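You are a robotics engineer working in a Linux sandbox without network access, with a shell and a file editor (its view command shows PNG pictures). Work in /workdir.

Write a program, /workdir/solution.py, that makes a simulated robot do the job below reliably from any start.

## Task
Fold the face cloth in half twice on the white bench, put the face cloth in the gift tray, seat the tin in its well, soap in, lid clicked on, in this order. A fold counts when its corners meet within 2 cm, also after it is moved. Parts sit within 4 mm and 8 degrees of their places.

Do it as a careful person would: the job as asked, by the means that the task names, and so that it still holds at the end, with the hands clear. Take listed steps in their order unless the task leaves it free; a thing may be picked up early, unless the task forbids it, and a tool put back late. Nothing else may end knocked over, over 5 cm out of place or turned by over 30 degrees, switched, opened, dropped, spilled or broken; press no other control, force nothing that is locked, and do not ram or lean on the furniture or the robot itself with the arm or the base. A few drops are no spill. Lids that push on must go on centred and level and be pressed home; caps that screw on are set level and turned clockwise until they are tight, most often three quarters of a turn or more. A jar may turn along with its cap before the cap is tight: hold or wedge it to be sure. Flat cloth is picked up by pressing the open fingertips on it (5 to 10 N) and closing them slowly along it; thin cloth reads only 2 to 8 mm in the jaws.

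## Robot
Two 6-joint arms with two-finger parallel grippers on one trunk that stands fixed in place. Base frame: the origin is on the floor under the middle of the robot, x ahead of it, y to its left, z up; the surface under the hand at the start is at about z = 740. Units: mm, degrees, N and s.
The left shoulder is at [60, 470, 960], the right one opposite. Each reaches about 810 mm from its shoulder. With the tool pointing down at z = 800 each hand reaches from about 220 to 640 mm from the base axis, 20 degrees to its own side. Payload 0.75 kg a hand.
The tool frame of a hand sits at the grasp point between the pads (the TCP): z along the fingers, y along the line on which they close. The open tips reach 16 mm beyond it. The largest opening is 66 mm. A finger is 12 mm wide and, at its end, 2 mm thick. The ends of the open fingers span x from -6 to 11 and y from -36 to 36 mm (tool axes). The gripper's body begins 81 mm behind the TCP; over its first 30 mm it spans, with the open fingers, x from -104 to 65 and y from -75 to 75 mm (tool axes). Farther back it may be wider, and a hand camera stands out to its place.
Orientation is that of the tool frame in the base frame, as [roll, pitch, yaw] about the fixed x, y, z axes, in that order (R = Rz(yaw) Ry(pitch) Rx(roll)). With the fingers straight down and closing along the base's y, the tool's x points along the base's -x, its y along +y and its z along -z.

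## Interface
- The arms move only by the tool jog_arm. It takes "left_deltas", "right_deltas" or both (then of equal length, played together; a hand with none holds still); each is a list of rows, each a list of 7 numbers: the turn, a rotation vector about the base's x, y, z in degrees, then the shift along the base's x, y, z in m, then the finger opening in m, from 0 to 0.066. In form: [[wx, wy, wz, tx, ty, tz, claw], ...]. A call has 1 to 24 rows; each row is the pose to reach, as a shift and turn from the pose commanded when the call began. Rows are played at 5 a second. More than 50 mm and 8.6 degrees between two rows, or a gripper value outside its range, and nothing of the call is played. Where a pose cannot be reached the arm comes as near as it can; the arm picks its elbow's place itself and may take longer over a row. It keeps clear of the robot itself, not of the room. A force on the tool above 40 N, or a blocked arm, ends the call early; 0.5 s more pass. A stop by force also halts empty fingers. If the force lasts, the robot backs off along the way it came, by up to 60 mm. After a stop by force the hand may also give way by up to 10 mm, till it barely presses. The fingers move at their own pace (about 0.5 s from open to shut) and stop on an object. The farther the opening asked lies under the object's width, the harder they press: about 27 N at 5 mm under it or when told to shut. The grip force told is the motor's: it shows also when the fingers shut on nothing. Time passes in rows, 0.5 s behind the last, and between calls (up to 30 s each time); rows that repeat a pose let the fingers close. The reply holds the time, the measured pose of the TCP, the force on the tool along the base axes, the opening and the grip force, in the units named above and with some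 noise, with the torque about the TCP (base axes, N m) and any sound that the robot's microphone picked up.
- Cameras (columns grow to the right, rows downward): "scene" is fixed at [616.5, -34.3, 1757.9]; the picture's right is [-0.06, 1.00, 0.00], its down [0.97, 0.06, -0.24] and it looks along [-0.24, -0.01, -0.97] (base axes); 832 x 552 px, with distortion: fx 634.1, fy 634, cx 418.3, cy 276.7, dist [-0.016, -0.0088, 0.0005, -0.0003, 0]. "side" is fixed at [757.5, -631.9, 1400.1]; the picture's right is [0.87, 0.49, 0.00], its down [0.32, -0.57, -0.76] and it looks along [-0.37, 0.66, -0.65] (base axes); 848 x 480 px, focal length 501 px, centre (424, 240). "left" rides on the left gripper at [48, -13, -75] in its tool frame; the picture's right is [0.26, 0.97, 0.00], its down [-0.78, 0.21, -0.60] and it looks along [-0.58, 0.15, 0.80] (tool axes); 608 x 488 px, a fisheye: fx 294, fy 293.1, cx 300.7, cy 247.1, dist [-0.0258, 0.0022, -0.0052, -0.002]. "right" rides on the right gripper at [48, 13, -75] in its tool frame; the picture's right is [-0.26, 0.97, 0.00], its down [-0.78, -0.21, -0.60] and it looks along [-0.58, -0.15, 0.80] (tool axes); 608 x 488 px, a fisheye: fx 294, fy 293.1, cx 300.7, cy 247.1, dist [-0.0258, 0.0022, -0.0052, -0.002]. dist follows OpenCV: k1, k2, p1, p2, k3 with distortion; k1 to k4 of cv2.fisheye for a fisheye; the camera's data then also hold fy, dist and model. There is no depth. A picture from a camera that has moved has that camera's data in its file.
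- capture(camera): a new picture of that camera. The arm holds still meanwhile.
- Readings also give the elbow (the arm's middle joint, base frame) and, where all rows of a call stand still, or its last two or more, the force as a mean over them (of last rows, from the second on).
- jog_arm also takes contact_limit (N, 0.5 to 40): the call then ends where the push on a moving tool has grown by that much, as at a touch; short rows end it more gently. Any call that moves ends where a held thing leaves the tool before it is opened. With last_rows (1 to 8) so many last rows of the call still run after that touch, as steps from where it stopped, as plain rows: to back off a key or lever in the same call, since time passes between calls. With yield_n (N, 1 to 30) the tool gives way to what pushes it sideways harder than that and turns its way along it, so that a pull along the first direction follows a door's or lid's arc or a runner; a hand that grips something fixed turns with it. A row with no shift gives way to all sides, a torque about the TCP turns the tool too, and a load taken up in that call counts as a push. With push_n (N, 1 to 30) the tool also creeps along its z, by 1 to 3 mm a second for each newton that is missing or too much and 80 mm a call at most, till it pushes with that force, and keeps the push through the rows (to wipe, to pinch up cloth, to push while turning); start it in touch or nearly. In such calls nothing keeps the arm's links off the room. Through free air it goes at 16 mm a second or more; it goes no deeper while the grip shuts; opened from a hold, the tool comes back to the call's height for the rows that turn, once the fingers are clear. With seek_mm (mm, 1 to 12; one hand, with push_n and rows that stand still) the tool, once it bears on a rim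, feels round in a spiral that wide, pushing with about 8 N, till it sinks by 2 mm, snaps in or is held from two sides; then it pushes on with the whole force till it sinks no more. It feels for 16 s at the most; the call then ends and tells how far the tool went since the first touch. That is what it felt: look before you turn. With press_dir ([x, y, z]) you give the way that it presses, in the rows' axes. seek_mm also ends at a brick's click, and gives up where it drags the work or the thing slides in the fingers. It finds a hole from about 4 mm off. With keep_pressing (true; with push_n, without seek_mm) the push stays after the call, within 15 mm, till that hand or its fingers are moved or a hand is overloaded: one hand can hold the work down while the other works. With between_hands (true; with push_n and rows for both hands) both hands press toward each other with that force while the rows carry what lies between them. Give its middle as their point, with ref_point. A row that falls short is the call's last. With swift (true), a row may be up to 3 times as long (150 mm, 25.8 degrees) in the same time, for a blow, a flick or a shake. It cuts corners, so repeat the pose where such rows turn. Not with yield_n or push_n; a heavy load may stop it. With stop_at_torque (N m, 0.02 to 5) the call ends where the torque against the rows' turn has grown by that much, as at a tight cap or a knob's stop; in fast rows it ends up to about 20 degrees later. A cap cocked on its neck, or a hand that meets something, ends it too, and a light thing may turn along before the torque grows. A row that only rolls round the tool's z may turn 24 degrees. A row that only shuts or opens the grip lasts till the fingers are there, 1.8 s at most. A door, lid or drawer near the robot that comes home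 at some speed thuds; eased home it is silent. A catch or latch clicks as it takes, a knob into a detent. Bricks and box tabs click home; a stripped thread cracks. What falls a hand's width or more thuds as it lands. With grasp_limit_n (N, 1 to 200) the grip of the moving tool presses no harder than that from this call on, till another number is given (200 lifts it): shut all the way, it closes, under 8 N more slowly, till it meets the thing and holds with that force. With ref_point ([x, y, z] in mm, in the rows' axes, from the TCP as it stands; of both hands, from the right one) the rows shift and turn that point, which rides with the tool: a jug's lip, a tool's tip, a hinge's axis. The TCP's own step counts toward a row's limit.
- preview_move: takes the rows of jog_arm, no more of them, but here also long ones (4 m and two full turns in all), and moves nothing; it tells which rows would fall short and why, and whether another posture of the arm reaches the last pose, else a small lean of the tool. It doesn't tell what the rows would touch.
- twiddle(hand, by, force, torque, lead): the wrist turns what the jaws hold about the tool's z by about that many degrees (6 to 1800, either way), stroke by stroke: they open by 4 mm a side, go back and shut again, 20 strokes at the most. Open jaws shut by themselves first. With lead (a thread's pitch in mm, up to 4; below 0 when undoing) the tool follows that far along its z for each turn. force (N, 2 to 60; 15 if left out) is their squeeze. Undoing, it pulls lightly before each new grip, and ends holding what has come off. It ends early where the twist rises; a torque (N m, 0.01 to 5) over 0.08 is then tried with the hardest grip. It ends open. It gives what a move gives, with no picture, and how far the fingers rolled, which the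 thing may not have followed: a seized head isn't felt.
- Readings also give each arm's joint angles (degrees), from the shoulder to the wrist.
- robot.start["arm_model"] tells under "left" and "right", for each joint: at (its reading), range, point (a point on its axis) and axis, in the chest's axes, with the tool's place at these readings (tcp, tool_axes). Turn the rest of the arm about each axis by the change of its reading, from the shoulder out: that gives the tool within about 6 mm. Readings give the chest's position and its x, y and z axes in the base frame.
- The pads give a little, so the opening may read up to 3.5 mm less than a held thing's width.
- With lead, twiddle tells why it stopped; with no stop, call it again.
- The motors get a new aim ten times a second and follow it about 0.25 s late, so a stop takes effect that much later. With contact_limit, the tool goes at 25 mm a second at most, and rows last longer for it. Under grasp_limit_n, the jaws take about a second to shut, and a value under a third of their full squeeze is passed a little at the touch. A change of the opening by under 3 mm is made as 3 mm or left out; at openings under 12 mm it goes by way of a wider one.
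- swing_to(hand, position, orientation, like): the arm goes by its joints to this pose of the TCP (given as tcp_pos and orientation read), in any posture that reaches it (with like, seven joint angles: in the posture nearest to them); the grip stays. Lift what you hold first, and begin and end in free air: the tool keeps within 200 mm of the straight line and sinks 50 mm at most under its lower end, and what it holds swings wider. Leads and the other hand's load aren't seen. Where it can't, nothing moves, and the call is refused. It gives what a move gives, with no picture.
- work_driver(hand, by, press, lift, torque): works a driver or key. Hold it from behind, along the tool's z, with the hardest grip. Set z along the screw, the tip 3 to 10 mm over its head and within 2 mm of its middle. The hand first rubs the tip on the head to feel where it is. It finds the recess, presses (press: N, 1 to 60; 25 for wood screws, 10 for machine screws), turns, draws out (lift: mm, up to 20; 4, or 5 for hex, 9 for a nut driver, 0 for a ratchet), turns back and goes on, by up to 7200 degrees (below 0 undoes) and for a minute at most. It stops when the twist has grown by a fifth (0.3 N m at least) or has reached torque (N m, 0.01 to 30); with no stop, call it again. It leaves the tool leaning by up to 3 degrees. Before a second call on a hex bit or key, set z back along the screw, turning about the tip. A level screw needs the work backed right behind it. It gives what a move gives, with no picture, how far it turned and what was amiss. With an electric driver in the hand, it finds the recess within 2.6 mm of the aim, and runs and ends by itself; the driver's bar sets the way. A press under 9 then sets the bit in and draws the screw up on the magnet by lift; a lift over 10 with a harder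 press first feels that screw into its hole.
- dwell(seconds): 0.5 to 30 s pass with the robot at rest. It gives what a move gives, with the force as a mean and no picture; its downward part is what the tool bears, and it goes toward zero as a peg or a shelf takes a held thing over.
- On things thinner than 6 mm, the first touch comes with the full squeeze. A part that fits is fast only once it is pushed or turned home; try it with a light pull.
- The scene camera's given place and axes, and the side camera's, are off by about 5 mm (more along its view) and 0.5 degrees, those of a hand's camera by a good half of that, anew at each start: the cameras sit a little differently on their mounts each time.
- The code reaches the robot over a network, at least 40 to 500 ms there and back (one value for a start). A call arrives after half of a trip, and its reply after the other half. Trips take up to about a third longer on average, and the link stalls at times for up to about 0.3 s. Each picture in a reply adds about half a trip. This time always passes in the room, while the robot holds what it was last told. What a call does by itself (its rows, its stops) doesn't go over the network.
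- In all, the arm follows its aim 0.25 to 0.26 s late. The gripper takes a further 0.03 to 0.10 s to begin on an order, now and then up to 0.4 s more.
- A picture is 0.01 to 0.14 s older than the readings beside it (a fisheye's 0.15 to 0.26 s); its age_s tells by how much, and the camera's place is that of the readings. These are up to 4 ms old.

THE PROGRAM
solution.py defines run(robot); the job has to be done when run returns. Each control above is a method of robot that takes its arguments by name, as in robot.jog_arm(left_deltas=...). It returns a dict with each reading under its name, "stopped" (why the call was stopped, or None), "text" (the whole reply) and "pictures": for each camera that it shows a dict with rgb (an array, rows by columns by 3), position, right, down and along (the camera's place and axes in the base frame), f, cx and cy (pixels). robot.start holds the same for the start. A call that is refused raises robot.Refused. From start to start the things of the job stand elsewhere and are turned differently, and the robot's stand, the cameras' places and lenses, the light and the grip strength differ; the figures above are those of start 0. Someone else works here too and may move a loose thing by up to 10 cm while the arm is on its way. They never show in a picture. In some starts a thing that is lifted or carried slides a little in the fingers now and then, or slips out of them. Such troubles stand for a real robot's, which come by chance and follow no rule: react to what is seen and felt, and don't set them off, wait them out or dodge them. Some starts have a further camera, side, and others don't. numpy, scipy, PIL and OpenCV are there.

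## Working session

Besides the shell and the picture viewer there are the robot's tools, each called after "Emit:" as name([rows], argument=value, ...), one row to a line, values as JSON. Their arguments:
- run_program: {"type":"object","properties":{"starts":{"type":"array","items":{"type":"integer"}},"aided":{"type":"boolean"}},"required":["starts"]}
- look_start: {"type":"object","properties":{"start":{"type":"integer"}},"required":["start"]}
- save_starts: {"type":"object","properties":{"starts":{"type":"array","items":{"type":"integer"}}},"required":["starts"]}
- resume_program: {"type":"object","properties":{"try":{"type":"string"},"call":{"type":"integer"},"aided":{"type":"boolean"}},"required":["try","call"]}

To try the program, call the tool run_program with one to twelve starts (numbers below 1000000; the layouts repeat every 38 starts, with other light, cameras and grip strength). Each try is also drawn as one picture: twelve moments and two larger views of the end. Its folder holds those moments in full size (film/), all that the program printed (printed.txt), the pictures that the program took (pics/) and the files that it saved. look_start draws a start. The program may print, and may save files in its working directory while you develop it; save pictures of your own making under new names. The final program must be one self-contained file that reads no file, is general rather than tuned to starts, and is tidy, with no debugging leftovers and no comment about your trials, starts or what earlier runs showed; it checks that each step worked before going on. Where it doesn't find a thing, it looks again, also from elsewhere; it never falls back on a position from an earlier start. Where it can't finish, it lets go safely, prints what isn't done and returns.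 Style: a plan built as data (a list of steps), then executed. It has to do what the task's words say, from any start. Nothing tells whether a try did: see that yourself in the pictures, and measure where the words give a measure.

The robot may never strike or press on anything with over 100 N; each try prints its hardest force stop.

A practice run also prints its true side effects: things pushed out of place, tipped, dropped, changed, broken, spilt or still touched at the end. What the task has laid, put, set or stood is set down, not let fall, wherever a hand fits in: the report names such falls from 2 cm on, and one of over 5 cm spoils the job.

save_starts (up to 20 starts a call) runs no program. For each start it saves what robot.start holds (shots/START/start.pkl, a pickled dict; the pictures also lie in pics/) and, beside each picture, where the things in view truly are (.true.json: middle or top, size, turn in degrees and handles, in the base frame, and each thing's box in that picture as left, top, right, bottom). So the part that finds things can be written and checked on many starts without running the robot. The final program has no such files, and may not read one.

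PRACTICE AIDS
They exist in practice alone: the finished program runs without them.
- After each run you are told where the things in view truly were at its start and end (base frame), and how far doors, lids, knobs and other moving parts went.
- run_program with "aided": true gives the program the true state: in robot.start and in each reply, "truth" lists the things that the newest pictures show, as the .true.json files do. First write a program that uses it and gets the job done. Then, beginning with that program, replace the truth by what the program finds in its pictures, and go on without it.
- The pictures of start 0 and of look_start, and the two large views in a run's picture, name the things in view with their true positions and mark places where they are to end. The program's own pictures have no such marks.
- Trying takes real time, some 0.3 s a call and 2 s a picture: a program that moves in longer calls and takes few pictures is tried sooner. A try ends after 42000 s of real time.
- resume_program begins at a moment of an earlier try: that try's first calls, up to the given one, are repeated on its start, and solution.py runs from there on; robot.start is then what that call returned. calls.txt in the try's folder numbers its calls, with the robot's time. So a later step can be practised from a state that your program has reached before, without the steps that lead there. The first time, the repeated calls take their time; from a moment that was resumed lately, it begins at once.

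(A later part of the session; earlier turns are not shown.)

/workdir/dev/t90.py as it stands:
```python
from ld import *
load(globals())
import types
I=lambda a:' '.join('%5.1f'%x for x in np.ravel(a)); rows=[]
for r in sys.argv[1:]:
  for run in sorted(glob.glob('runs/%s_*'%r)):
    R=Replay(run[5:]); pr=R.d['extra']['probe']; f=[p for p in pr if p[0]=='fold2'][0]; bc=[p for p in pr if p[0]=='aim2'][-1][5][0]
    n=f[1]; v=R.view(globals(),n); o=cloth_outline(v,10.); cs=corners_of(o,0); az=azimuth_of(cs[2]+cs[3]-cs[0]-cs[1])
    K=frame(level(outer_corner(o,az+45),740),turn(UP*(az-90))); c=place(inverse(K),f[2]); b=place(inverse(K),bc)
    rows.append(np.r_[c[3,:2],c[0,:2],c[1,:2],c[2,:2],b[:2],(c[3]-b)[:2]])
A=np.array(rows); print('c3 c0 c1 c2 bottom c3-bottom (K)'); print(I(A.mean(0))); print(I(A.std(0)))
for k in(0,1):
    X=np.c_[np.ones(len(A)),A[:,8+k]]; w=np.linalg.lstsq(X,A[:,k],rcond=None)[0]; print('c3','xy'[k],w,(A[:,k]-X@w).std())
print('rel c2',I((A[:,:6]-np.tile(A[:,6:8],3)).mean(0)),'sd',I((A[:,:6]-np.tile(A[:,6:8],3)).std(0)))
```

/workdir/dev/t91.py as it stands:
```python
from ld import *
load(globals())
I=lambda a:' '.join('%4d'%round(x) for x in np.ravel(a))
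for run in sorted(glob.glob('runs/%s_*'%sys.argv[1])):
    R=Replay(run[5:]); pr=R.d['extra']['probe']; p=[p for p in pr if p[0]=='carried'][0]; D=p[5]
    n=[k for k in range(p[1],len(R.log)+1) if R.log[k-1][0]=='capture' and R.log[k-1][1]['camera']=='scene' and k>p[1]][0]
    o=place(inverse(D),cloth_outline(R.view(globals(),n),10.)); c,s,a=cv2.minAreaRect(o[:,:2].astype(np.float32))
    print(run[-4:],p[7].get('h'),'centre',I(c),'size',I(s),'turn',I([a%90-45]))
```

```bash
cd /workdir; cat src/a_base.py src/d_cloth.py src/e_arm.py
```

```text
"""Folds a face cloth twice, lays it in a gift tray and packs a soap tin beside it.

Lengths are in mm, angles in degrees and forces in N. A pose is a 4 x 4 matrix.
The world frame is the base frame, with its height tied to the bench top.
"""
import copy
from collections import namedtuple
from contextlib import suppress

import cv2
import numpy as np

BENCH = 740.0
WORK_AREA = (170.0, 930.0, -620.0, 640.0)   # x from, x to, y from, y to
UP = np.array([0.0, 0.0, 1.0])
HANDS = ("left", "right")
SIDE = {"left": 1, "right": -1}
EDGE_SLOPE = 0.008                          # least change per pixel that counts as an edge

OPEN = 66.0
FINGERTIPS = (5.5, 0.0, 16.0)               # in the tool frame
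WRIST = (0.0, 0.0, -200.0)
REACH = 584.0                               # from shoulder to wrist
PLAY = np.array([0.2, 0.58, 0.44, 0.07, 0.09, 0.12])   # by how much each joint trails its command

# The tray in its own frame: x runs toward the end with the well.
TRAY_HALF = (151.0, 111.0)
TRAY_WALL, TRAY_HEIGHT, TRAY_FLOOR = 6.0, 28.0, 5.0
DIVIDER_X, BLOCK_HEIGHT = 70.0, 15.0
WELL_X, WELL_RADIUS = 112.0, 26.6
COMPARTMENT_X = -37.5
TIN_TOP = 33.0                              # above the bench, when seated
TIN_BORE = 24.7                             # radius
LID_RISE = 3.2                              # of the lid's top above the tin's, when clicked on
LID_RING = (18.0, 22.0)                     # radii of the gold ring on the lid


class Trouble(Exception):
    """A step did not go as meant and has to be begun anew."""


class Undone(Trouble):
    """The step before this one has to be done again."""


# ---------------------------------------------------------------- geometry

def unit(vector):
    vector = np.asarray(vector, float)
    return vector / np.linalg.norm(vector, axis=-1, keepdims=True)


def heading(azimuth):
    return np.array([np.cos(np.radians(azimuth)), np.sin(np.radians(azimuth)), 0.0])


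def azimuth_of(vector):
    return float(np.degrees(np.arctan2(vector[1], vector[0])))


def wrapped(angle):
    return (angle + 180.0) % 360.0 - 180.0


def level(point, height):
    return np.array([point[0], point[1], height], float)


def turn(vector):
    return cv2.Rodrigues(np.radians(np.asarray(vector, float)))[0]


def turn_vector(rotation):
    skew = (rotation - rotation.T)[[2, 0, 1], [1, 2, 0]] / 2
    sine = np.linalg.norm(skew)
    return skew * np.degrees(np.arctan2(sine, (np.trace(rotation) - 1) / 2)) / max(sine, 1e-12)


def frame(position=(0, 0, 0), rotation=np.eye(3)):
    pose = np.eye(4)
    pose[:3, :3], pose[:3, 3] = rotation, position
    return pose


def inverse(pose):
    return frame(-pose[:3, 3] @ pose[:3, :3], pose[:3, :3].T)


def place(pose, points):
    return np.asarray(points, float) @ pose[:3, :3].T + pose[:3, 3]


def nudged(pose, step, pivot=None):
    """The pose shifted by step[:3] and turned by step[3:] about the pivot or its own origin."""
    pivot, rotation = pose[:3, 3] if pivot is None else pivot, turn(step[3:])
    return frame(pivot + rotation @ (pose[:3, 3] - pivot) + step[:3], rotation @ pose[:3, :3])


def moved(pose, shift):
    return frame(pose[:3, 3] + shift, pose[:3, :3])


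def step_between(start, end):
    return np.r_[end[:3, 3] - start[:3, 3], turn_vector(end[:3, :3] @ start[:3, :3].T)]


def solve(misfit, guess, spread, scale, rounds=4):
    """Robust least squares for unknowns that are expected within spread of zero."""
    x, spread = np.array(guess, float), np.asarray(spread, float)
    for _ in range(rounds):
        error = misfit(x)
        slopes = np.array([(misfit(x + dx) - error) / 1e-3 for dx in np.eye(len(x)) * 1e-3])
        weighted = slopes / (1 + (error / scale) ** 2)
        x -= np.linalg.solve(weighted @ slopes.T + np.diag(spread ** -2.0), weighted @ error + x / spread ** 2)
    return x


# ---------------------------------------------------------------- the cloth and the bench

def cloth_mask(view, points):
    """Which of the points the cloth covers in the view."""
    teal, green = (view.at(image, points) for image in (view.teal, view.green))
    sure = (teal > 0.12) & view.sees(points)
    if sure.sum() < 50:
        return np.zeros_like(sure)
    share = 0.5 if view.fisheye else 0.8
    return ((teal > share * np.median(teal[sure])) | (green > 0.5 * np.median(green[sure]))) & view.sees(points)


def cloth_outline(view, height=3.0):
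    """Points round the largest teal patch, anticlockwise and about 1 mm apart, or None."""
    chart = Chart(BENCH + height, 1.0)
    patch = cv2.morphologyEx(cloth_mask(view, chart.points).astype(np.uint8), cv2.MORPH_OPEN, np.ones((3, 3)))
    contour = max(cv2.findContours(patch, cv2.RETR_EXTERNAL, cv2.CHAIN_APPROX_NONE)[0], key=cv2.contourArea, default=None)
    return chart.world(contour[::-1, 0]) if contour is not None and cv2.contourArea(contour) > 3000 else None


def cloth_end(view, point, outward, lanes):
    """How far beyond the point the cloth ends, on lines that lie these distances to its left. None where that is hidden."""
    along = np.arange(-50.0, 60.0, 0.5)
    points = point + np.cross(UP, outward) * np.asarray(lanes, float)[:, None, None] + outward * along[:, None]
    cloth, bare = cloth_mask(view, points), view.sees(points) & (view.at(view.light, points) > 0.45)
    last = len(along) - 1 - np.argmax(cloth[:, ::-1], 1)
    ends = [along[k] for lane, k in enumerate(last) if k > 4 and cloth[lane, k - 4] and bare[lane, k + 8:k + 32].any()]
    return float(np.median(ends)) if len(ends) >= 3 else None


def outline_edge(outline):
    tangents = unit(np.roll(outline, -4, 0) - np.roll(outline, 4, 0) + 1e-9)
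    return Edge(outline[::8], tangents[::8], "green", -1)


def area_of(outline):
    return cv2.contourArea(outline[:, :2].astype(np.float32))


def corners_of(outline, azimuth=None):
    """The near left, near right, far right and far left corner of an outline that is about square to the azimuth."""
    if azimuth is None:
        azimuth = (cv2.minAreaRect(outline[:, :2].astype(np.float32))[2] + 45) % 90 - 45
    corners = []
    for diagonal in (135, -135, -45, 45):
        index = np.argmax(outline @ heading(azimuth + diagonal))
        sides = [cv2.fitLine(outline[(index + way * np.arange(8, 40)) % len(outline), :2].astype(np.float32),
                             cv2.DIST_HUBER, 0, 0.01, 0.01).ravel() for way in (-1, 1)]
        normals = np.array([[-side[1], side[0]] for side in sides], float)
        crossing = np.linalg.lstsq(normals, [normal @ side[2:] for normal, side in zip(normals, sides)], rcond=None)[0]
        sharp = np.linalg.norm(crossing - outline[index, :2]) < 10
        corners.append(level(crossing, outline[index, 2]) if sharp else outline[index])
    return np.array(corners)


def outer_corner(outline, outward):
    """The right-angled corner that just encloses all layers where the outline points that way."""
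    axes = turn(UP * (outward - 45))
    tip = outline[np.argmax(outline @ heading(outward))]
    return axes @ (outline[np.linalg.norm(outline - tip, axis=1) < 30] @ axes).max(0)


def bench_edges(view, inside):
    """The x of the bench's near edge and the y of its right edge, given points that lie on the bench."""
    chart = Chart(BENCH, 2.0)
    light, seen = view.at(view.light, chart.points), view.sees(chart.points)
    found = []
    for axis in (0, 1):
        places = chart.points[0, :, 0] if axis == 0 else chart.points[:, 0, 1]
        before, after = (np.roll(light, shift, 1 - axis) for shift in (1, -1))
        rise = np.clip(after - before - 0.02, 0, 0.15) * np.roll(seen, 5, 1 - axis) * (np.roll(light, -4, 1 - axis) > 0.6)
        length = rise.sum(axis) / 0.15 * chart.cell * (places < inside[:, axis].min() - 3) * (places > places[5])
        found.append(places[np.argmax(length)] if length.max() > 100 else inside[:, axis].min())
    return found


def clutter(view):
    """Points of the bench plane that are covered by something other than the cloth."""
    chart = Chart(BENCH, 3.0)
    light, yellow, teal = (view.at(image, chart.points) for image in (view.light, view.yellow, view.teal))
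    near_cloth = cv2.dilate((teal > 0.1).astype(np.uint8), np.ones((7, 7))) > 0
    covered = ((light < 0.58) | (yellow > 0.08)) & ~near_cloth & view.sees(chart.points)
    return chart.points[cv2.morphologyEx(covered.astype(np.uint8), cv2.MORPH_OPEN, np.ones((2, 2))) > 0]


# ---------------------------------------------------------------- the arms

def tool_pose(target, azimuth, lean=0.0, roll=0.0, point=(0, 0, 0)):
    """Puts a point of the tool frame on the target, with the hand facing the azimuth.

    lean swings the fingertips forward about the line on which they close, roll swings them to the left.
    """
    rotation = turn(UP * azimuth) @ turn([roll, 0, 0]) @ turn([0, -lean, 0]) @ np.diag([-1.0, 1.0, -1.0])
    return frame(target - rotation @ np.asarray(point, float), rotation)


def waypoints(start, goals, step, swing):
    """Poses of each hand in equally many even steps from start through the goals."""
    poses = {hand: [] for hand in goals}
    for ends in zip(*goals.values()):
        ends = dict(zip(goals, ends))
        gaps = {hand: step_between(start[hand], ends[hand]) for hand in goals}
        count = int(max(max(np.linalg.norm(gap[:3]) / step, np.linalg.norm(gap[3:]) / swing) for gap in gaps.values())) + 1
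        for hand in goals:
            poses[hand] += [nudged(start[hand], gaps[hand] * (k + 1) / count) for k in range(count)]
        start = ends
    return poses


class Arm:
    """An arm's joints, with what is learnt about where its tool and camera truly are."""

    def __init__(self, hand, start):
        model = start["arm_model"][hand]
        chest = frame(start["chest position"], np.array(start["chest axes"], float).T)
        self.hand = hand
        self.moving = [i for i, axis in enumerate(model["axis"]) if np.any(axis)]
        self.rest = np.array(model["at"], float)[self.moving]
        self.limits = np.array(model["range"], float)[self.moving]
        self.points = place(chest, model["point"])[self.moving]
        self.axes = unit(np.array(model["axis"], float)[self.moving]) @ chest[:3, :3].T
        u, _, v = np.linalg.svd(np.array(model["tool_axes"], float).T)
        self.rest_pose = chest @ frame(model["tcp"], u @ v)
        self.shoulder = self.points[1]
        self.offsets, self.shift, self.lead = np.zeros(6), np.zeros(3), np.zeros(6)
        self.read(start)
        self.opening = float(np.clip(self.width, 0, OPEN))
        self.stated_mount = self.mount = inverse(self.forward(self.joints)[0]) @ stated_pose(start["pictures"][hand])

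    def read(self, reply):
        self.joints = np.array(reply[self.hand + "_joint angles"], float)[self.moving]
        self.width = float(reply[self.hand + "_grip_width"])
        self.force = np.array(reply[self.hand + "_force"], float)
        roll, pitch, yaw = reply[self.hand + "_orientation"]
        stated = frame(reply[self.hand + "_tcp_pos"], turn([0, 0, yaw]) @ turn([0, pitch, 0]) @ turn([roll, 0, 0]))
        self.joints = self.backward(stated, self.joints)

    def forward(self, joints):
        """The tool pose by the arm's model, and its change per degree of each joint."""
        chain, axes, points = np.eye(4), [], []
        for axis, point, angle in zip(self.axes, self.points, joints - self.rest):
            axes.append(chain[:3, :3] @ axis)
            points.append(place(chain, point))
            rotation = turn(axis * angle)
            chain = chain @ frame(point - rotation @ point, rotation)
        pose = chain @ self.rest_pose
        return pose, np.hstack([np.radians(np.cross(axes, pose[:3, 3] - points)), axes]).T

    def backward(self, pose, joints):
        for _ in range(25):
            reached, slopes = self.forward(joints)
            gap = step_between(reached, pose)
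            if np.abs(gap).max() < 0.005:
                break
            joints = joints + np.clip(np.linalg.solve(slopes.T @ slopes + 1e-3 * np.eye(6), slopes.T @ gap), -15, 15)
        return joints

    def true_pose(self, joints):
        return moved(self.forward(joints + self.offsets)[0], self.shift)

    @property
    def pose(self):
        return self.true_pose(self.joints)

    @property
    def tips(self):
        return place(self.pose, FINGERTIPS)

    def reaches(self, pose, spare=0.0):
        return np.linalg.norm(place(pose, WRIST) - self.shoulder) <= REACH - spare

    def toward(self, point):
        return azimuth_of(point - self.shoulder)

    def raised_to(self, height):
        """The present pose lifted to at least this height, and drawn in where the arm's length demands it."""
        pose = moved(self.pose, UP * max(0, height - self.pose[2, 3]))
        while not self.reaches(pose, -8):
            pose = moved(pose, -5 * heading(self.toward(pose[:3, 3])))
        return pose

    def least_lean(self, poses_at, least=0, most=45):
        """The smallest lean at which all the poses that poses_at(lean) lists are within reach."""
        for lean in range(least, most + 1):
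            if all(self.reaches(pose) for pose in poses_at(lean)):
                return lean
        raise Trouble("out of the %s hand's reach" % self.hand)

    def margin(self, goals):
        """By how many degrees the joints stay clear of their stops, and the wrist of being straight, on the way."""
        if not all(self.reaches(pose) for pose in goals):
            return -90.0
        joints = np.array([entry[1] for entry in self.commands(waypoints({0: self.pose}, {0: goals}, 60, 12)[0])])
        stops = np.minimum(joints - self.limits[:, 0], self.limits[:, 1] - joints).min()
        return min(2 * stops - 16, np.abs(joints[:, 4]).min() - 12)

    def commands(self, poses):
        """For each true pose: the command that leads every joint by its play, the joints and that lead."""
        joints, lead, plan = self.joints, self.lead, []
        for pose in poses:
            goal = self.backward(moved(pose, -self.shift), joints + self.offsets) - self.offsets
            joints, lead = goal, np.clip(lead + 12 * (goal - joints), -PLAY, PLAY)
            plan.append((self.forward(joints + lead)[0], joints, lead))
        return plan


def reaching(arm, point, azimuth, least=0, roll=0.0):
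    """The most upright pose within reach that has the fingertips on the point."""
    def pose(lean):
        return tool_pose(point, azimuth, lean, roll, FINGERTIPS)
    return pose(arm.least_lean(lambda lean: [pose(lean)], least))


def tilted_into_reach(arm, pose):
    """The pose tilted about its fingertips toward the shoulder, as far as the arm's length demands."""
    tips = place(pose, FINGERTIPS)
    axis = heading(arm.toward(tips) - 90)

    def tilted(angle):
        return nudged(pose, np.r_[0, 0, 0, axis * angle], tips)
    return tilted(arm.least_lean(lambda angle: [tilted(angle)]))


class Rig:
    """The robot, moved and seen through in the true world frame."""

    def __init__(self, robot):
        self.robot = robot
        self.arms = {hand: Arm(hand, robot.start) for hand in HANDS}
        self.left, self.right = self.arms["left"], self.arms["right"]
        self.sounds = ""
        self.fixed = {name: stated_pose(picture) for name, picture in robot.start["pictures"].items() if name not in HANDS}
        self.whites = {name: View(picture, stated_pose(picture)).white for name, picture in robot.start["pictures"].items()}

    def jog(self, rows, **options):
        try:
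            reply = self.robot.jog_arm(**{hand + "_deltas": rows[hand] for hand in rows}, **options)
        except self.robot.Refused as refusal:
            raise Trouble("move refused: %s" % refusal)
        for arm in self.arms.values():
            arm.read(reply)
        for hand in rows:
            self.arms[hand].opening = rows[hand][-1][6] * 1000
        self.sounds += str(reply.get("heard") or "")
        return reply

    def follow(self, goals, step=34.0, opening=None, hold=0, **options):
        """Takes the hands through their lists of poses. Only a move with a contact limit may end early."""
        poses = waypoints({hand: self.arms[hand].pose for hand in goals}, goals, step, 6.5)
        count = len(next(iter(poses.values())))
        plans = {hand: self.arms[hand].commands(poses[hand]) for hand in goals}
        before = {hand: self.arms[hand].forward(self.arms[hand].joints + self.arms[hand].lead)[0] for hand in goals}
        commands = waypoints(before, {hand: [entry[0] for entry in plans[hand]] for hand in goals}, 49.0, 8.4)
        for hand in goals:
            commands[hand] += commands[hand][-1:] * hold
        total = len(next(iter(commands.values())))
        for first in range(0, total, 24):
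            rows = {}
            for hand in goals:
                claw = (self.arms[hand].opening if opening is None else opening) / 1000
                steps = [step_between(before[hand], pose) for pose in commands[hand][first:first + 24]]
                rows[hand] = [[*map(float, gap[3:]), *map(float, gap[:3] / 1000), float(claw)] for gap in steps]
                before[hand] = commands[hand][first:first + 24][-1]
            reply = self.jog(rows, **options)
            if reply["stopped"]:
                break
        for hand in goals:
            _, joints, lead = plans[hand][count - 1]
            arm = self.arms[hand]
            arm.lead = np.clip(lead + (0 if reply["stopped"] else joints - arm.joints), -PLAY, PLAY)
        if reply["stopped"] and "contact_limit" not in options:
            raise Trouble("move stopped: %s" % reply["stopped"])
        return reply

    def trace(self, hand, poses, openings):
        """Plays one pose and one opening in each row."""
        arm = self.arms[hand]
        plan, before = arm.commands(poses), arm.forward(arm.joints + arm.lead)[0]
        for first in range(0, len(plan), 24):
            commands = [entry[0] for entry in plan[first:first + 24]]
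            steps = [step_between(before, command) for command in commands]
            self.jog({hand: [[*map(float, gap[3:]), *map(float, gap[:3] / 1000), float(opening / 1000)]
                             for gap, opening in zip(steps, openings[first:])]})
            before = commands[-1]
        arm.lead = plan[-1][2]

    def go(self, goals, within=3.0, tries=5, **options):
        """Follows the poses, then corrects until the hands are that close to the last ones."""
        self.follow(goals, **options)
        for _ in range(tries):
            off = {hand: poses[-1:] for hand, poses in goals.items() if self.distance(hand, poses[-1]) > within}
            if not off:
                return
            self.follow(off, hold=1)

    def settle(self, hand, pose, within=1.0, tries=4):
        """Comes down onto the pose with every joint running the same way each time, so that its play does not matter."""
        arm = self.arms[hand]
        above, goal = (entry[1] for entry in arm.commands([moved(pose, UP * 12), pose]))
        way = np.where(goal > above - 0.05, 1, -1)
        run_up = way * np.maximum(np.abs(goal - above), 2.8 * PLAY + 0.5)
        for _ in range(tries):
            self.follow({hand: [arm.true_pose(goal - run_up * share) for share in (1, 1, 0.7, 0.45, 0.25, 0.1, 0)]}, hold=2)
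            arm.lead = way * PLAY
            miss = arm.tips - place(pose, FINGERTIPS)
            if np.linalg.norm(miss * [1, 1, 0.4]) < within:
                break

    def sink(self, hand, depth):
        """Goes straight down from where the hand has settled, which keeps each joint on its side of its play."""
        claw = self.arms[hand].opening / 1000
        self.jog({hand: [[0.0] * 5 + [float(-depth * share / 1000), claw] for share in (0.25, 0.5, 0.75, 1, 1, 1)]})

    def distance(self, hand, pose):
        gap = step_between(self.arms[hand].pose, pose)
        return max(np.linalg.norm(gap[:3]), np.linalg.norm(gap[3:]))

    def grip(self, hands, opening, rows=2, **options):
        return self.jog({hand: [[0.0] * 6 + [opening / 1000]] * rows for hand in hands}, **options)

    def press(self, hand, force, openings):
        """Pushes down while the fingers go through the openings. The wrist gives outward under load, so the push is aimed inward."""
        arm = self.arms[hand]
        slant = np.radians(np.clip(75 - np.linalg.norm((arm.tips - arm.shoulder)[:2]) / 15, 0, 50))
        direction = -UP * np.cos(slant) - heading(arm.toward(arm.tips)) * np.sin(slant)
        for _ in range(4):
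            reply = self.jog({hand: [[0.0] * 6 + [opening / 1000] for opening in openings]}, grasp_limit_n=200,
                             push_n=float(max(force * np.cos(slant), 1)), press_dir=direction.tolist())
            if "left the tool" not in str(reply["stopped"]):
                break
            openings = openings[int(np.argmin(np.abs(np.subtract(openings, arm.width)))):]

    def look(self, camera, mask=True):
        picture = self.robot.capture(camera=camera)["pictures"][camera]
        if camera not in HANDS:
            return View(picture, self.fixed[camera], self.whites[camera])
        arm = self.arms[camera]
        arm.joints = arm.backward(stated_pose(picture) @ inverse(arm.stated_mount), arm.joints)
        view = View(picture, arm.pose @ arm.mount, self.whites[camera])
        for body in finger_bodies(arm.width) if mask else ():
            view.hide(place(arm.pose, body))
        return view
```

```bash
cd /workdir; cat src/h_pack.py src/y_plan.py
```

```text
# ---------------------------------------------------------------- packing the tin

CARRY_HEIGHT = 46.0   # of a part's foot above the bench


def righting(pose):
    """The least turn that stands the pose's z axis upright."""
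    return turn(unit(np.cross(pose[:3, 2], UP) + 1e-12) * tilt_of(pose))


def lean_of(pose):
    return 180 - tilt_of(pose)


def facing(pose):
    return azimuth_of(pose[:3, 1]) - 90


def hull_of(part, pose):
    ring = circle(part.radius + 1.5, 1.0, count=12).points
    return place(pose, np.vstack([ring, ring - UP * (part.height + 2)]))


def well_point(job, height):
    return level(place(job.tray, (WELL_X, 0, 0)), BENCH + height)


def well_azimuth(job):
    """The way the left hand faces at the well."""
    square = azimuth_of(job.tray[:3, 0]) + 90
    return square + np.clip(wrapped(job.rig.left.toward(well_point(job, 0)) - square), -45, 45)


def grasp_pose(arm, part, pose, azimuth, lean):
    """The hand tilts with the part. Where it cannot, it only rolls with it."""
    tilt, ahead = -turn_vector(righting(pose)), heading(azimuth)
    tilted, rolled = (frame(pose[:3, 3], turn(each)) @ tool_pose(-UP * part.depth, azimuth, lean, point=FINGERTIPS)
                      for each in (tilt, ahead * (tilt @ ahead)))
    return tilted if arm.reaches(tilted) and lean_of(tilted) < max(lean + 5, 42) else rolled


def holding(held, top, azimuth):
    """The tool pose that has the held part upright with its top at this point."""
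    rotation = righting(held)
    rotation = turn(UP * (azimuth - facing(rotation))) @ rotation
    return frame(top - rotation @ held[:3, 3], rotation)


def best_azimuth(job, part, pose, lean, obstacles):
    """The way to face a part that suits the arm's joints and leaves the fingers room."""
    arm = job.rig.left

    def merit(swing):
        grasp = grasp_pose(arm, part, pose, arm.toward(pose[:3, 3]) + swing, lean)
        fingers = place(grasp, [(5, side * 37, z) for side in (-1, 1) for z in (16, 0)])
        room = np.linalg.norm(obstacles[:, None, :2] - fingers[:, :2], axis=2).min()
        return min(arm.margin([moved(grasp, UP * 90), grasp]), 18) + 2 * min(room, 14) - abs(swing) / 15

    return arm.toward(pose[:3, 3]) + max(range(-100, 101, 20), key=merit)


def likely_spots(job, part, scene):
    """Where the part may be: where it was let go, where the scene camera sees its like, and what a look along the bench shows."""
    if part.name in job.let_go_at:
        yield level(job.let_go_at.pop(part.name), BENCH + part.height + 3)
    for spot in spots(scene, part, Chart(BENCH + part.height + 3, 2.0), 5, 40):
        yield spot
    for y in np.arange(-140, 281, 140) + job.tray[1, 3]:
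        target = np.array([job.near_edge + 90, y, BENCH + part.height + 3])
        job.rig.follow({"left": [job.aim("left", target, 190)]}, step=44, opening=OPEN, hold=2)
        yield from spots(job.rig.look("left"), part, Chart.around(target, 170, 1.5), 2, 40)


def spot_part(job, part):
    """Finds a part from afar and makes sure of it from above. Returns its pose and the hand's azimuth and lean for it."""
    rig, arm = job.rig, job.rig.left
    job.park()
    scene = rig.look("scene")
    update_tray(job, scene)
    lean = 3 + arm.least_lean(lambda lean: [tool_pose(well_point(job, height), well_azimuth(job), lean, point=FINGERTIPS)
                                            for height in (15, 90)], 15)
    others = [spot for each in (SOAP, LID) if each is not part
              for spot in spots(scene, each, Chart(BENCH + each.height + 3, 2.0), 1)]
    walls = place(job.tray, np.vstack([edge.points for edge in tray_edges(UP)[5:]]))
    obstacles = np.vstack([walls] + [circle(LID.radius, 0).points + spot for spot in others])
    for spot in likely_spots(job, part, scene):
        note("spot", spot)
        if spot[0] < job.near_edge or part is TIN and any(np.linalg.norm((spot - other)[:2]) < 25 for other in others):
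            continue
        above = moved(grasp_pose(arm, part, frame(spot), best_azimuth(job, part, frame(spot), lean, obstacles), lean), UP * 85)
        if arm.margin([above]) < -20:
            continue
        rig.follow({"left": [above]}, step=44, opening=OPEN, hold=2)
        fit = find_part(rig.look("left"), part, spot, 60, (0, 10, 20, 30) if over_tray(job, spot, 30) else (0,))
        probe(job, "spot", (part.name, fit))
        if fit:
            return fit.pose, best_azimuth(job, part, fit.pose, lean, obstacles), lean
    raise Trouble("the %s was not found" % part.name)


def fetch(job, part):
    """Picks a part up with the lean that the hand needs at the well. Returns its pose in the tool frame."""
    rig, arm = job.rig, job.rig.left
    pose, azimuth, lean = spot_part(job, part)
    grasp = grasp_pose(arm, part, pose, azimuth, lean)
    if arm.margin([moved(grasp, UP * 65), grasp]) < -20:
        raise Trouble("the %s is out of reach" % part.name)
    rig.follow({"left": [moved(grasp, UP * 65)]})
    for _ in range(3):
        rig.settle("left", moved(grasp, pose[:3, 2] * (part.depth + 9)), within=1.5, tries=3)
        fit = fit_part(rig.look("left"), part, pose, 0.7)
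        probe(job, "hover", (part.name, fit))
        if fit.support < 0.5:
            raise Trouble("the %s has moved" % part.name)
        pose, before = fit.pose, pose
        grasp = grasp_pose(arm, part, pose, azimuth, lean)
        if np.linalg.norm(pose[:3, 3] - before[:3, 3]) < 2.5:
            break
    rig.follow({"left": [grasp]}, step=6, hold=1)
    rig.grip(["left"], 0, grasp_limit_n=part.squeeze)
    probe(job, "gripped", (part.name, Fit(pose, 1, 1)))
    if not holds(arm, part):
        raise Trouble("the %s was missed" % part.name)
    held = inverse(arm.pose) @ pose
    job.way_down = {"left": [moved(grasp, UP * CARRY_HEIGHT), grasp]}
    if abs(lean_of(inverse(pose) @ grasp) - lean) > 4:
        lay_aside(job, part, held)
        raise Trouble("the %s lay askew and has been set down" % part.name)
    return held


def lay_aside(job, part, held):
    """Sets a part down just as it is held, on the free bench, where it comes to stand upright."""
    rig, arm = job.rig, job.rig.left
    spot, top = job.free_spot, place(arm.pose, held[:3, 3])
    above_bench = hull_of(part, arm.pose @ held)[:, 2].min() - BENCH
    down = nudged(arm.pose, np.r_[level(spot - top, -above_bench), UP * (arm.toward(spot) - facing(arm.pose))], top)
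    lifted = moved(arm.pose, UP * max(22, CARRY_HEIGHT - above_bench))
    rig.follow({"left": [lifted, moved(down, UP * CARRY_HEIGHT), down]}, step=14, hold=2)
    job.way_down, job.let_go_at[part.name] = {}, spot


def holds(arm, part):
    return abs(arm.width + 1 - 2 * part.radius) < 5


def in_hand(job, view, part, held):
    """Where the part now sits in the fingers. The view is masked where the part covers it."""
    arm = job.rig.left
    for doubt in (0.6, 1.8):
        fit = fit_part(view, part, arm.pose @ held, doubt)
        probe(job, "held", (part.name, fit))
        if fit.support > 0.6 and holds(arm, part):
            view.hide(hull_of(part, fit.pose))
            return inverse(arm.pose) @ fit.pose
    raise Trouble("the %s has slipped" % part.name)


def sight_mouth(job, view, part):
    """The middle of the mouth that the part goes to, from a close view, or None if the tray is not where it was."""
    tray = fit_tray([view], job.tray, [4, 4, 1.5, 0.5, 0.5, 1.5], well_point(job, BLOCK_HEIGHT))
    mouth = fit_shape([view], part.mouth_edges, tray.pose @ frame((WELL_X, 0, part.mouth)), [0.7, 0.7, 0.3, 0.01, 0.01, 0.01], (5, 3, 2))
    probe(job, "well", (tray, mouth))
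    if tray.support < 0.6 or mouth.support < 0.5:
        return None
    job.tray = upright(tray.pose)
    return mouth.pose[:3, 3]


def above_well(job, part, held):
    pose = holding(held, well_point(job, max(part.mouth + 24, CARRY_HEIGHT) + part.height), well_azimuth(job))
    if not job.rig.left.reaches(pose, -6):
        raise Trouble("the well is out of reach with this hold")
    return pose


def beside_well(job, part, held):
    point = place(job.tray, (WELL_X - 20, -TRAY_HALF[1] - 40, 0))
    return holding(held, level(point, BENCH + CARRY_HEIGHT + part.height), well_azimuth(job))


def foot_of(job, part, held):
    return job.rig.left.pose @ held @ frame(-UP * part.height)


def bring_to_well(job, part, held):
    """Lifts the part and carries it round the cloth."""
    rig, arm = job.rig, job.rig.left
    top = place(arm.pose, held[:3, 3])
    lifted = holding(held, level(top, max(BENCH + CARRY_HEIGHT + part.height, top[2] + 22)), facing(arm.pose))
    rig.follow({"left": [lifted]}, step=14, hold=1)
    detour = [] if over_tray(job, top) else [beside_well(job, part, held)]
    rig.follow({"left": detour + [above_well(job, part, held)]}, step=26, hold=2)


def centre(job, part, held):
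    """Centres the part just above the mouth. Returns the hold and the mouth's middle, or None for it if the tray has moved."""
    rig = job.rig
    view = rig.look("left")
    held = in_hand(job, view, part, held)
    mouth = sight_mouth(job, view, part)
    for tolerance in () if mouth is None else (0.75, 0.9, 1.3, 2.2):
        rig.settle("left", holding(held, mouth + UP * (part.height + 5), well_azimuth(job)), within=tolerance)
        view = rig.look("left")
        held = in_hand(job, view, part, held)
        tray = fit_shape([view], tray_edges, job.tray, [2, 2, 1.5, 0.5, 0.5, 0.5], (8, 5, 3, 2), mouth)
        foot = foot_of(job, part, held)
        note("miss", foot[:3, 3] - mouth, tilt_of(foot), "tray", tray.support, place(tray.pose, (WELL_X, 0, part.mouth)) - mouth)
        if tray.support < 0.55 or np.linalg.norm(place(tray.pose, (WELL_X, 0, part.mouth)) - mouth) > 3.5:
            break
        if np.hypot(*(foot[:2, 3] - mouth[:2])) < tolerance and tilt_of(foot) < 2.5:
            return held, mouth
    return held, None


def lower(job, part, held, mouth, depth):
    """Takes the part's foot this deep past the mouth, and returns how deep it got."""
    job.rig.sink("left", foot_of(job, part, held)[2, 3] - mouth[2] + depth)
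    note("short", foot_of(job, part, held)[2, 3] - mouth[2] + depth)
    return mouth[2] - foot_of(job, part, held)[2, 3]


def feel_in(job, part, held, mouth):
    """Feels for the way in where the part has landed on the rim, and returns how deep it got."""
    arm = job.rig.left
    direction = unit(-UP - 0.13 * heading(arm.toward(mouth)))
    job.rig.grip(["left"], 0, 6, push_n=5, press_dir=direction.tolist(), seek_mm=3.5)
    note("sought", mouth[2] - foot_of(job, part, held)[2, 3])
    return mouth[2] - foot_of(job, part, held)[2, 3]


def put_in(job, part, enter):
    """Fetches a part and lets it go once enter(held, mouth) has got it in."""
    rig, arm, held = job.rig, job.rig.left, fetch(job, part)
    try:
        bring_to_well(job, part, held)
        for _ in range(6):
            held, mouth = centre(job, part, held)
            if mouth is not None and enter(held, mouth):
                break
            rig.follow({"left": [moved(arm.pose, UP * 22)]}, step=5, hold=1)
            if mouth is None:
                rig.follow({"left": [beside_well(job, part, held)]}, step=26, hold=1)
                update_tray(job, rig.look("scene"))
            rig.follow({"left": [above_well(job, part, held)]}, step=26, hold=2)
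        else:
            raise Trouble("the %s does not go in" % part.name)
    finally:
        job.let_go_at[part.name] = place(arm.pose, held[:3, 3])
    job.way_down = {}
    rig.grip(["left"], min(2 * part.radius + 7, OPEN), 3)
    probe(job, "opened", (part.name, None))
    rig.follow({"left": [moved(arm.pose, UP * 22)]}, step=7)


def view_well(job):
    """A close view of the well, and the pose that the top of the seated tin has in it."""
    rig = job.rig
    for _ in range(3):
        rig.follow({"left": [reaching(rig.left, well_point(job, 80), well_azimuth(job), 20)]}, opening=OPEN, hold=2)
        view = rig.look("left")
        tray = fit_tray([view], job.tray, [4, 4, 1.5, 0.5, 0.5, 1.5], well_point(job, BLOCK_HEIGHT))
        if tray.support > 0.55:
            return view, tray.pose @ frame((WELL_X, 0, TIN_TOP))
        job.park()
        update_tray(job, rig.look("scene"))
    raise Trouble("the well was not found")


def rim_in_place(view, seat):
    rim = fit_shape([view], rim_edges, seat, [1, 1, 2, 2, 2, 0.01], (6, 4, 3, 2))
    note("rim", rim.support, rim.pose[:3, 3] - seat[:3, 3], tilt_of(rim.pose))
    return rim.support > 0.6 and np.linalg.norm(rim.pose[:3, 3] - seat[:3, 3]) < 3.5 and tilt_of(rim.pose) < 5


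def lid_on_tin(job):
    """The lid's pose, and how much higher it is than when clicked on. None where it has not gone over the tin's rim."""
    view, seat = view_well(job)
    home = place(seat, UP * LID_RISE)
    fit = find_part(view, LID, home, 20, (0, 7))
    probe(job, "seated", ("lid", fit))
    if fit is None:
        return None
    job.let_go_at[LID.name] = fit.pose[:3, 3]
    off = place(fit.pose, -UP * LID.height) - (home - UP * LID.height)
    note("lid", off, tilt_of(fit.pose))
    return (fit.pose, off[2]) if np.hypot(*off[:2]) < 4.2 and off[2] < 6 else None


def seat_tin(job):
    def enter(held, mouth):
        return lower(job, TIN, held, mouth, BLOCK_HEIGHT - TRAY_FLOOR + 1) > 6.5 or feel_in(job, TIN, held, mouth) > 6.5
    put_in(job, TIN, enter)


def tin_is_seated(job):
    return rim_in_place(*view_well(job))


def add_soap(job):
    """Sinks the soap into the tin until the fingertips are just above the rim."""
    def enter(held, mouth):
        return lower(job, SOAP, held, mouth, job.rig.left.tips[2] - foot_of(job, SOAP, held)[2, 3] - 3) > 4
    put_in(job, SOAP, enter)


def soap_is_in(job):
    view, seat = view_well(job)
    found = spots(view, SOAP, Chart.around(seat[:3, 3], 60, 1.0), 1)
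    return rim_in_place(view, seat) and any(np.linalg.norm(spot - seat[:3, 3]) < 8 for spot in found)


def set_lid(job):
    def enter(held, mouth):
        return lower(job, LID, held, mouth, 5.5) > 2.8 or feel_in(job, LID, held, mouth) > 4.5
    job.rig.sounds = ""
    put_in(job, LID, enter)


def lid_is_set(job):
    return lid_on_tin(job) is not None


def click_lid(job):
    """Presses on the middle of the lid, harder and harder until it snaps. A lid that lies askew is only nudged level."""
    rig, arm = job.rig, job.rig.left
    found = lid_on_tin(job)
    if found is None:
        raise Undone("the lid is not on the tin")
    lid = found[0]
    uphill = level(lid[2, :3], 0)
    touch = reaching(arm, place(lid, 45 * uphill) + UP * 5, well_azimuth(job), 12)
    rig.grip(["left"], 0, grasp_limit_n=200)
    rig.settle("left", touch, within=1.5)
    rig.follow({"left": [moved(touch, -UP * 6)]}, step=2)
    for force in (19, 26, 32) if tilt_of(lid) < 5 else (8,):
        rig.press("left", force, [0] * 12)
        note("press", force, rig.sounds)
        if "snap" in rig.sounds:
            break
    rig.press("left", 1, [0] * 8)
    rig.follow({"left": [moved(arm.pose, UP * 25)]}, step=7)


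def lid_has_clicked(job):
    found = lid_on_tin(job)
    return found is not None and "snap" in job.rig.sounds and tilt_of(found[0]) < 5 and found[1] < 2.5


# ---------------------------------------------------------------- the plan

Step = namedtuple("Step", "name action check tries")

PLAN = [
    Step("get to know the left arm", calibrate_left, None, 4),
    Step("get to know the right arm", calibrate_right, None, 4),
    Step("fold the cloth once", fold_away, cloth_is_halved, 4),
    Step("fold the cloth a second time", fold_across, cloth_is_quartered, 4),
    Step("lay the cloth in the tray", carry_cloth, cloth_is_in_tray, 4),
    Step("seat the tin in its well", seat_tin, tin_is_seated, 6),
    Step("put the soap in the tin", add_soap, soap_is_in, 6),
    Step("set the lid on the tin", set_lid, lid_is_set, 6),
    Step("click the lid on", click_lid, lid_has_clicked, 4),
]


def attempt(job, step):
    """Does a step once. Returns by how many steps that has brought the job on."""
    done = True
    for function in filter(None, (step.action, step.check)):
        try:
            done = function(job) or function is step.action
        except Trouble as trouble:
            print("%s: %s" % (step.name, trouble))
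            job.let_go_safely()
            if isinstance(trouble, Undone):
                return -1
            done = False
    if not done:
        print("%s: not achieved in this attempt" % step.name)
    return int(done)


def carry_out(job, plan):
    """Works through the plan for as long as each step has tries left. Returns the steps that are not done."""
    tries, index = [step.tries for step in plan], 0
    while index < len(plan) and tries[index]:
        tries[index] -= 1
        index += attempt(job, plan[index])
    return plan[index:]


def run(robot):
    job = Job(robot)
    not_done = carry_out(job, PLAN)
    job.let_go_safely()
    print("Not done: %s." % "; ".join(step.name for step in not_done) if not_done else "All done.")
```

```bash
cd /workdir; sed -i 's/v=R.view(globals(),n);/v=R.view(globals(),n)[0];/' dev/t90.py; sed -i 's/cloth_outline(R.view(globals(),n),10.)/cloth_outline(R.view(globals(),n)[0],10.)/' dev/t91.py; python3 dev/t90.py 043 044 045; python3 dev/t91.py 045; cat src/f_cal.py
```

```text
c3 c0 c1 c2 bottom c3-bottom (K)
 11.0   3.4   4.2   3.0  -0.7  -3.6   8.2  -3.0   8.5   4.8   2.4  -1.4
  4.4   2.5   5.3   2.4   1.3   4.2   3.5   5.4   6.2   2.2   3.2   2.4
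c3 x [5.69 0.62] 2.186999006246634
c3 y [0.73 0.56] 2.2193603399663235
rel c2   2.8   6.4  -4.0   5.9  -8.9  -0.6 sd   5.0   4.3   4.6   4.5   3.0   2.6
2035 0 centre  102    1 size  152  159 turn    8
2036 -18 centre   91  -15 size  154  161 turn   -9
2037 18 centre  101   -1 size  159  150 turn   20
2038 0 centre   99   -7 size  157  156 turn    5
2040 18 centre   99    8 size  156  153 turn   23
2042 -18 centre   97  -27 size  162  156 turn    2
2044 0 centre  101    0 size  160  156 turn   13
2045 -18 centre   94  -19 size  165  153 turn    0
2046 18 centre   99   14 size  152  151 turn   26
2047 0 centre  104   -7 size  156  153 turn    8
2048 -18 centre  101  -19 size  156  155 turn   -5
2050 0 centre   99   -5 size  154  154 turn    9


# ---------------------------------------------------------------- getting ready

class Job:
    """The robot and what is known about the work so far."""

    def __init__(self, robot):
        self.rig = Rig(robot)
        self.tray = self.scene = self.near_edge = None
        self.free_spot = None       # a place on the bench that is clear once the cloth has gone
        self.bottom_corner = None   # where the lowest of the folded cloth's four corners lies
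        self.way_down = {}          # for each hand that holds something: poses that lead to a place for putting it down
        self.let_go_at = {}         # for each part that was taken to the well: where its top was left

    def let_go_safely(self):
        """Sets down what the hands hold, opens them and takes them away."""
        rig, way_down, self.way_down = self.rig, self.way_down, {}
        with suppress(Trouble):
            for hand in way_down:
                rig.grip([hand], 0)
            if any(rig.arms[hand].width > 2 for hand in way_down):
                rig.follow({hand: [rig.arms[hand].raised_to(poses[0][2, 3])] + poses for hand, poses in way_down.items()}, step=16, hold=2)
        for hand, arm in rig.arms.items():
            with suppress(Trouble):
                rig.grip([hand], min(arm.width + 24, OPEN), 3)
                self.park([hand])

    def park(self, hands=HANDS):
        """Lifts the hands and takes them out to their own sides, clear of the work and of the cameras' view."""
        goals = {}
        for hand in hands:
            arm = self.rig.arms[hand]
            rest = tool_pose(level(arm.shoulder + [280, SIDE[hand] * 10, 0], BENCH + 230), 0)
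            if self.rig.distance(hand, rest) > 25:
                goals[hand] = [arm.raised_to(BENCH + 130), rest]
        if goals:
            self.rig.follow(goals, step=44, hold=1)

    def aim(self, hand, target, distance, swing=0.0, lean=10):
        """A pose within reach whose camera has the target in the free part of its picture."""
        arm = self.rig.arms[hand]
        for extra in range(0, 300, 20):
            for angle in range(lean, 51, 2):
                pose = tool_pose(target, arm.toward(target) + swing, angle,
                                 point=(30 - 0.22 * (distance + extra + 75), 0, distance + extra))
                if arm.reaches(pose, 8):
                    return pose
        raise Trouble("no view within reach")

    def overviews(self):
        """Views of the bench with the hands out of the way: from the scene camera, then from each hand."""
        self.park()
        self.scene = self.rig.look("scene")
        yield self.scene
        for hand in HANDS:
            self.rig.follow({hand: [self.aim(hand, np.array([520, SIDE[hand] * 170, BENCH]), 330)]}, step=44, hold=2)
            view = self.rig.look(hand)
            self.park([hand])
            yield view

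    def search(self, name, locate):
        for view in self.overviews():
            found = locate(view)
            if found is not None:
                return found
        raise Trouble("the %s was not found" % name)


def update_tray(job, scene):
    """Finds the tray anew where arm and cloth leave it in sight, and returns by how much it has moved."""
    covered = (scene.teal > 0.1) | ((scene.light < 0.4) & (scene.warm < 0.1))
    covered = cv2.dilate(cv2.morphologyEx(covered.astype(np.uint8), cv2.MORPH_OPEN, np.ones((4, 4))), np.ones((5, 5)))
    view, before = scene.posed(scene.pose), job.tray
    view.clear = scene.clear * (1 - covered)
    fit = find_tray(view, [15, 15, 0.5, 0.1, 0.1, 5], azimuth_of(job.tray[:3, 0]))
    if fit:
        job.tray = upright(fit.pose)
    return np.linalg.norm(step_between(before, job.tray))


def over_tray(job, point, margin=0.0):
    return np.all(np.abs(place(inverse(job.tray), point)[:2]) < np.add(TRAY_HALF, margin))


def sight(job, hand, target, locate):
    """Views a landmark from three sides. Returns the joints and its pose in the camera's frame for each.

    The fingers in these pictures show how the camera sits on the hand.
    """
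    rig, arm = job.rig, job.rig.arms[hand]
    views = []
    for swing, lean, distance in ((0, 20, 200), (25, 30, 230), (-25, 14, 220)):
        rig.follow({hand: [job.aim(hand, target, distance, swing, lean)]}, step=44, opening=OPEN, hold=2)
        views.append((rig.look(hand, mask=False), arm.joints))
    job.park([hand])
    fingers = fit_shape([view.posed(arm.stated_mount) for view, _ in views], finger_edges, np.eye(4),
                        [2.5] * 3 + [0.2] * 3, (28, 20, 12, 8, 5, 3, 2), arm.stated_mount[:3, 3])
    if fingers.support < 0.6:
        raise Trouble("the %s fingers were not recognised" % hand)
    arm.mount = inverse(fingers.pose) @ arm.stated_mount
    sightings = []
    for view, joints in views:
        view.pose = arm.true_pose(joints) @ arm.mount
        for body in finger_bodies(OPEN):
            view.hide(place(arm.true_pose(joints), body))
        fit = locate(view)
        if fit and fit.support > 0.55 and fit.seen > 0.4:
            sightings.append((joints, inverse(view.pose) @ fit.pose))
    if len(sightings) < 2:
        raise Trouble("the %s hand did not see its landmark" % hand)
    return sightings


def adjust(arm, sightings, landmark, freedom):
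    """Learns the arm's errors from sightings of a landmark on the bench, and returns where that truly lies."""
    mount = arm.mount

    def located(x):
        return nudged(landmark, np.array([x[0], x[1], 0, 0, 0, x[2]]))

    def misfit(x):
        arm.offsets, arm.shift, arm.mount = x[3:9], x[9:12], nudged(mount, x[12:])
        gaps = [step_between(arm.true_pose(joints) @ arm.mount @ seen, located(x)) for joints, seen in sightings]
        return (np.array(gaps) / [0.7, 0.7, 0.7, 0.2, 0.2, 0.2]).ravel()

    spread = freedom + [0.5, 0.4, 0.4, 2, 2, 2] + [3] * 3 + [0.4] * 3 + [0.2] * 3
    x = np.zeros(len(spread))
    for scale in (100, 10, 2):
        x = solve(misfit, x, spread, scale, rounds=3)
    if np.abs(misfit(x)).max() > 8:
        arm.offsets, arm.shift = np.zeros(6), np.zeros(3)
        raise Trouble("the %s hand's views do not agree" % arm.hand)
    return located(x)


def calibrate_left(job):
    """Learns how the left arm and the scene camera are off, with the tray as their common landmark."""
    rig = job.rig
    rough = job.search("tray", lambda view: find_tray(view, [15, 15, 8, 0.5, 0.5, 5]))
    yaw = azimuth_of(rough.pose[:3, 0])
    guess = upright(rough.pose)
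    sightings = sight(job, "left", guess[:3, 3], lambda view: find_tray(view, [20, 20, 15, 3, 3, 5], yaw))
    job.tray = adjust(rig.left, sightings, guess, [8, 8, 1])
    scene = rig.look("scene")
    fit = fit_tray([scene], job.tray, [5, 5, 8, 0.5, 0.5, 0.5], scene.pose[:3, 3])
    if fit.support < 0.55:
        raise Trouble("the tray has moved")
    rig.fixed["scene"] = job.tray @ inverse(fit.pose) @ scene.pose


def calibrate_right(job):
    """Learns how the right arm is off, with the cloth as the landmark."""
    outline = job.search("cloth", cloth_outline)
    job.near_edge = bench_edges(job.scene, outline)[0]
    landmark = frame(outline.mean(0))
    edges = [outline_edge(outline - outline.mean(0))]
    sightings = sight(job, "right", landmark[:3, 3], lambda view: fit_shape(
        [view], lambda _eye: edges, landmark, [20, 20, 15, 3, 3, 5], (45, 30, 15, 8, 4, 3, 2)))
    adjust(job.rig.right, sightings, landmark, [1, 1, 0.2])
```

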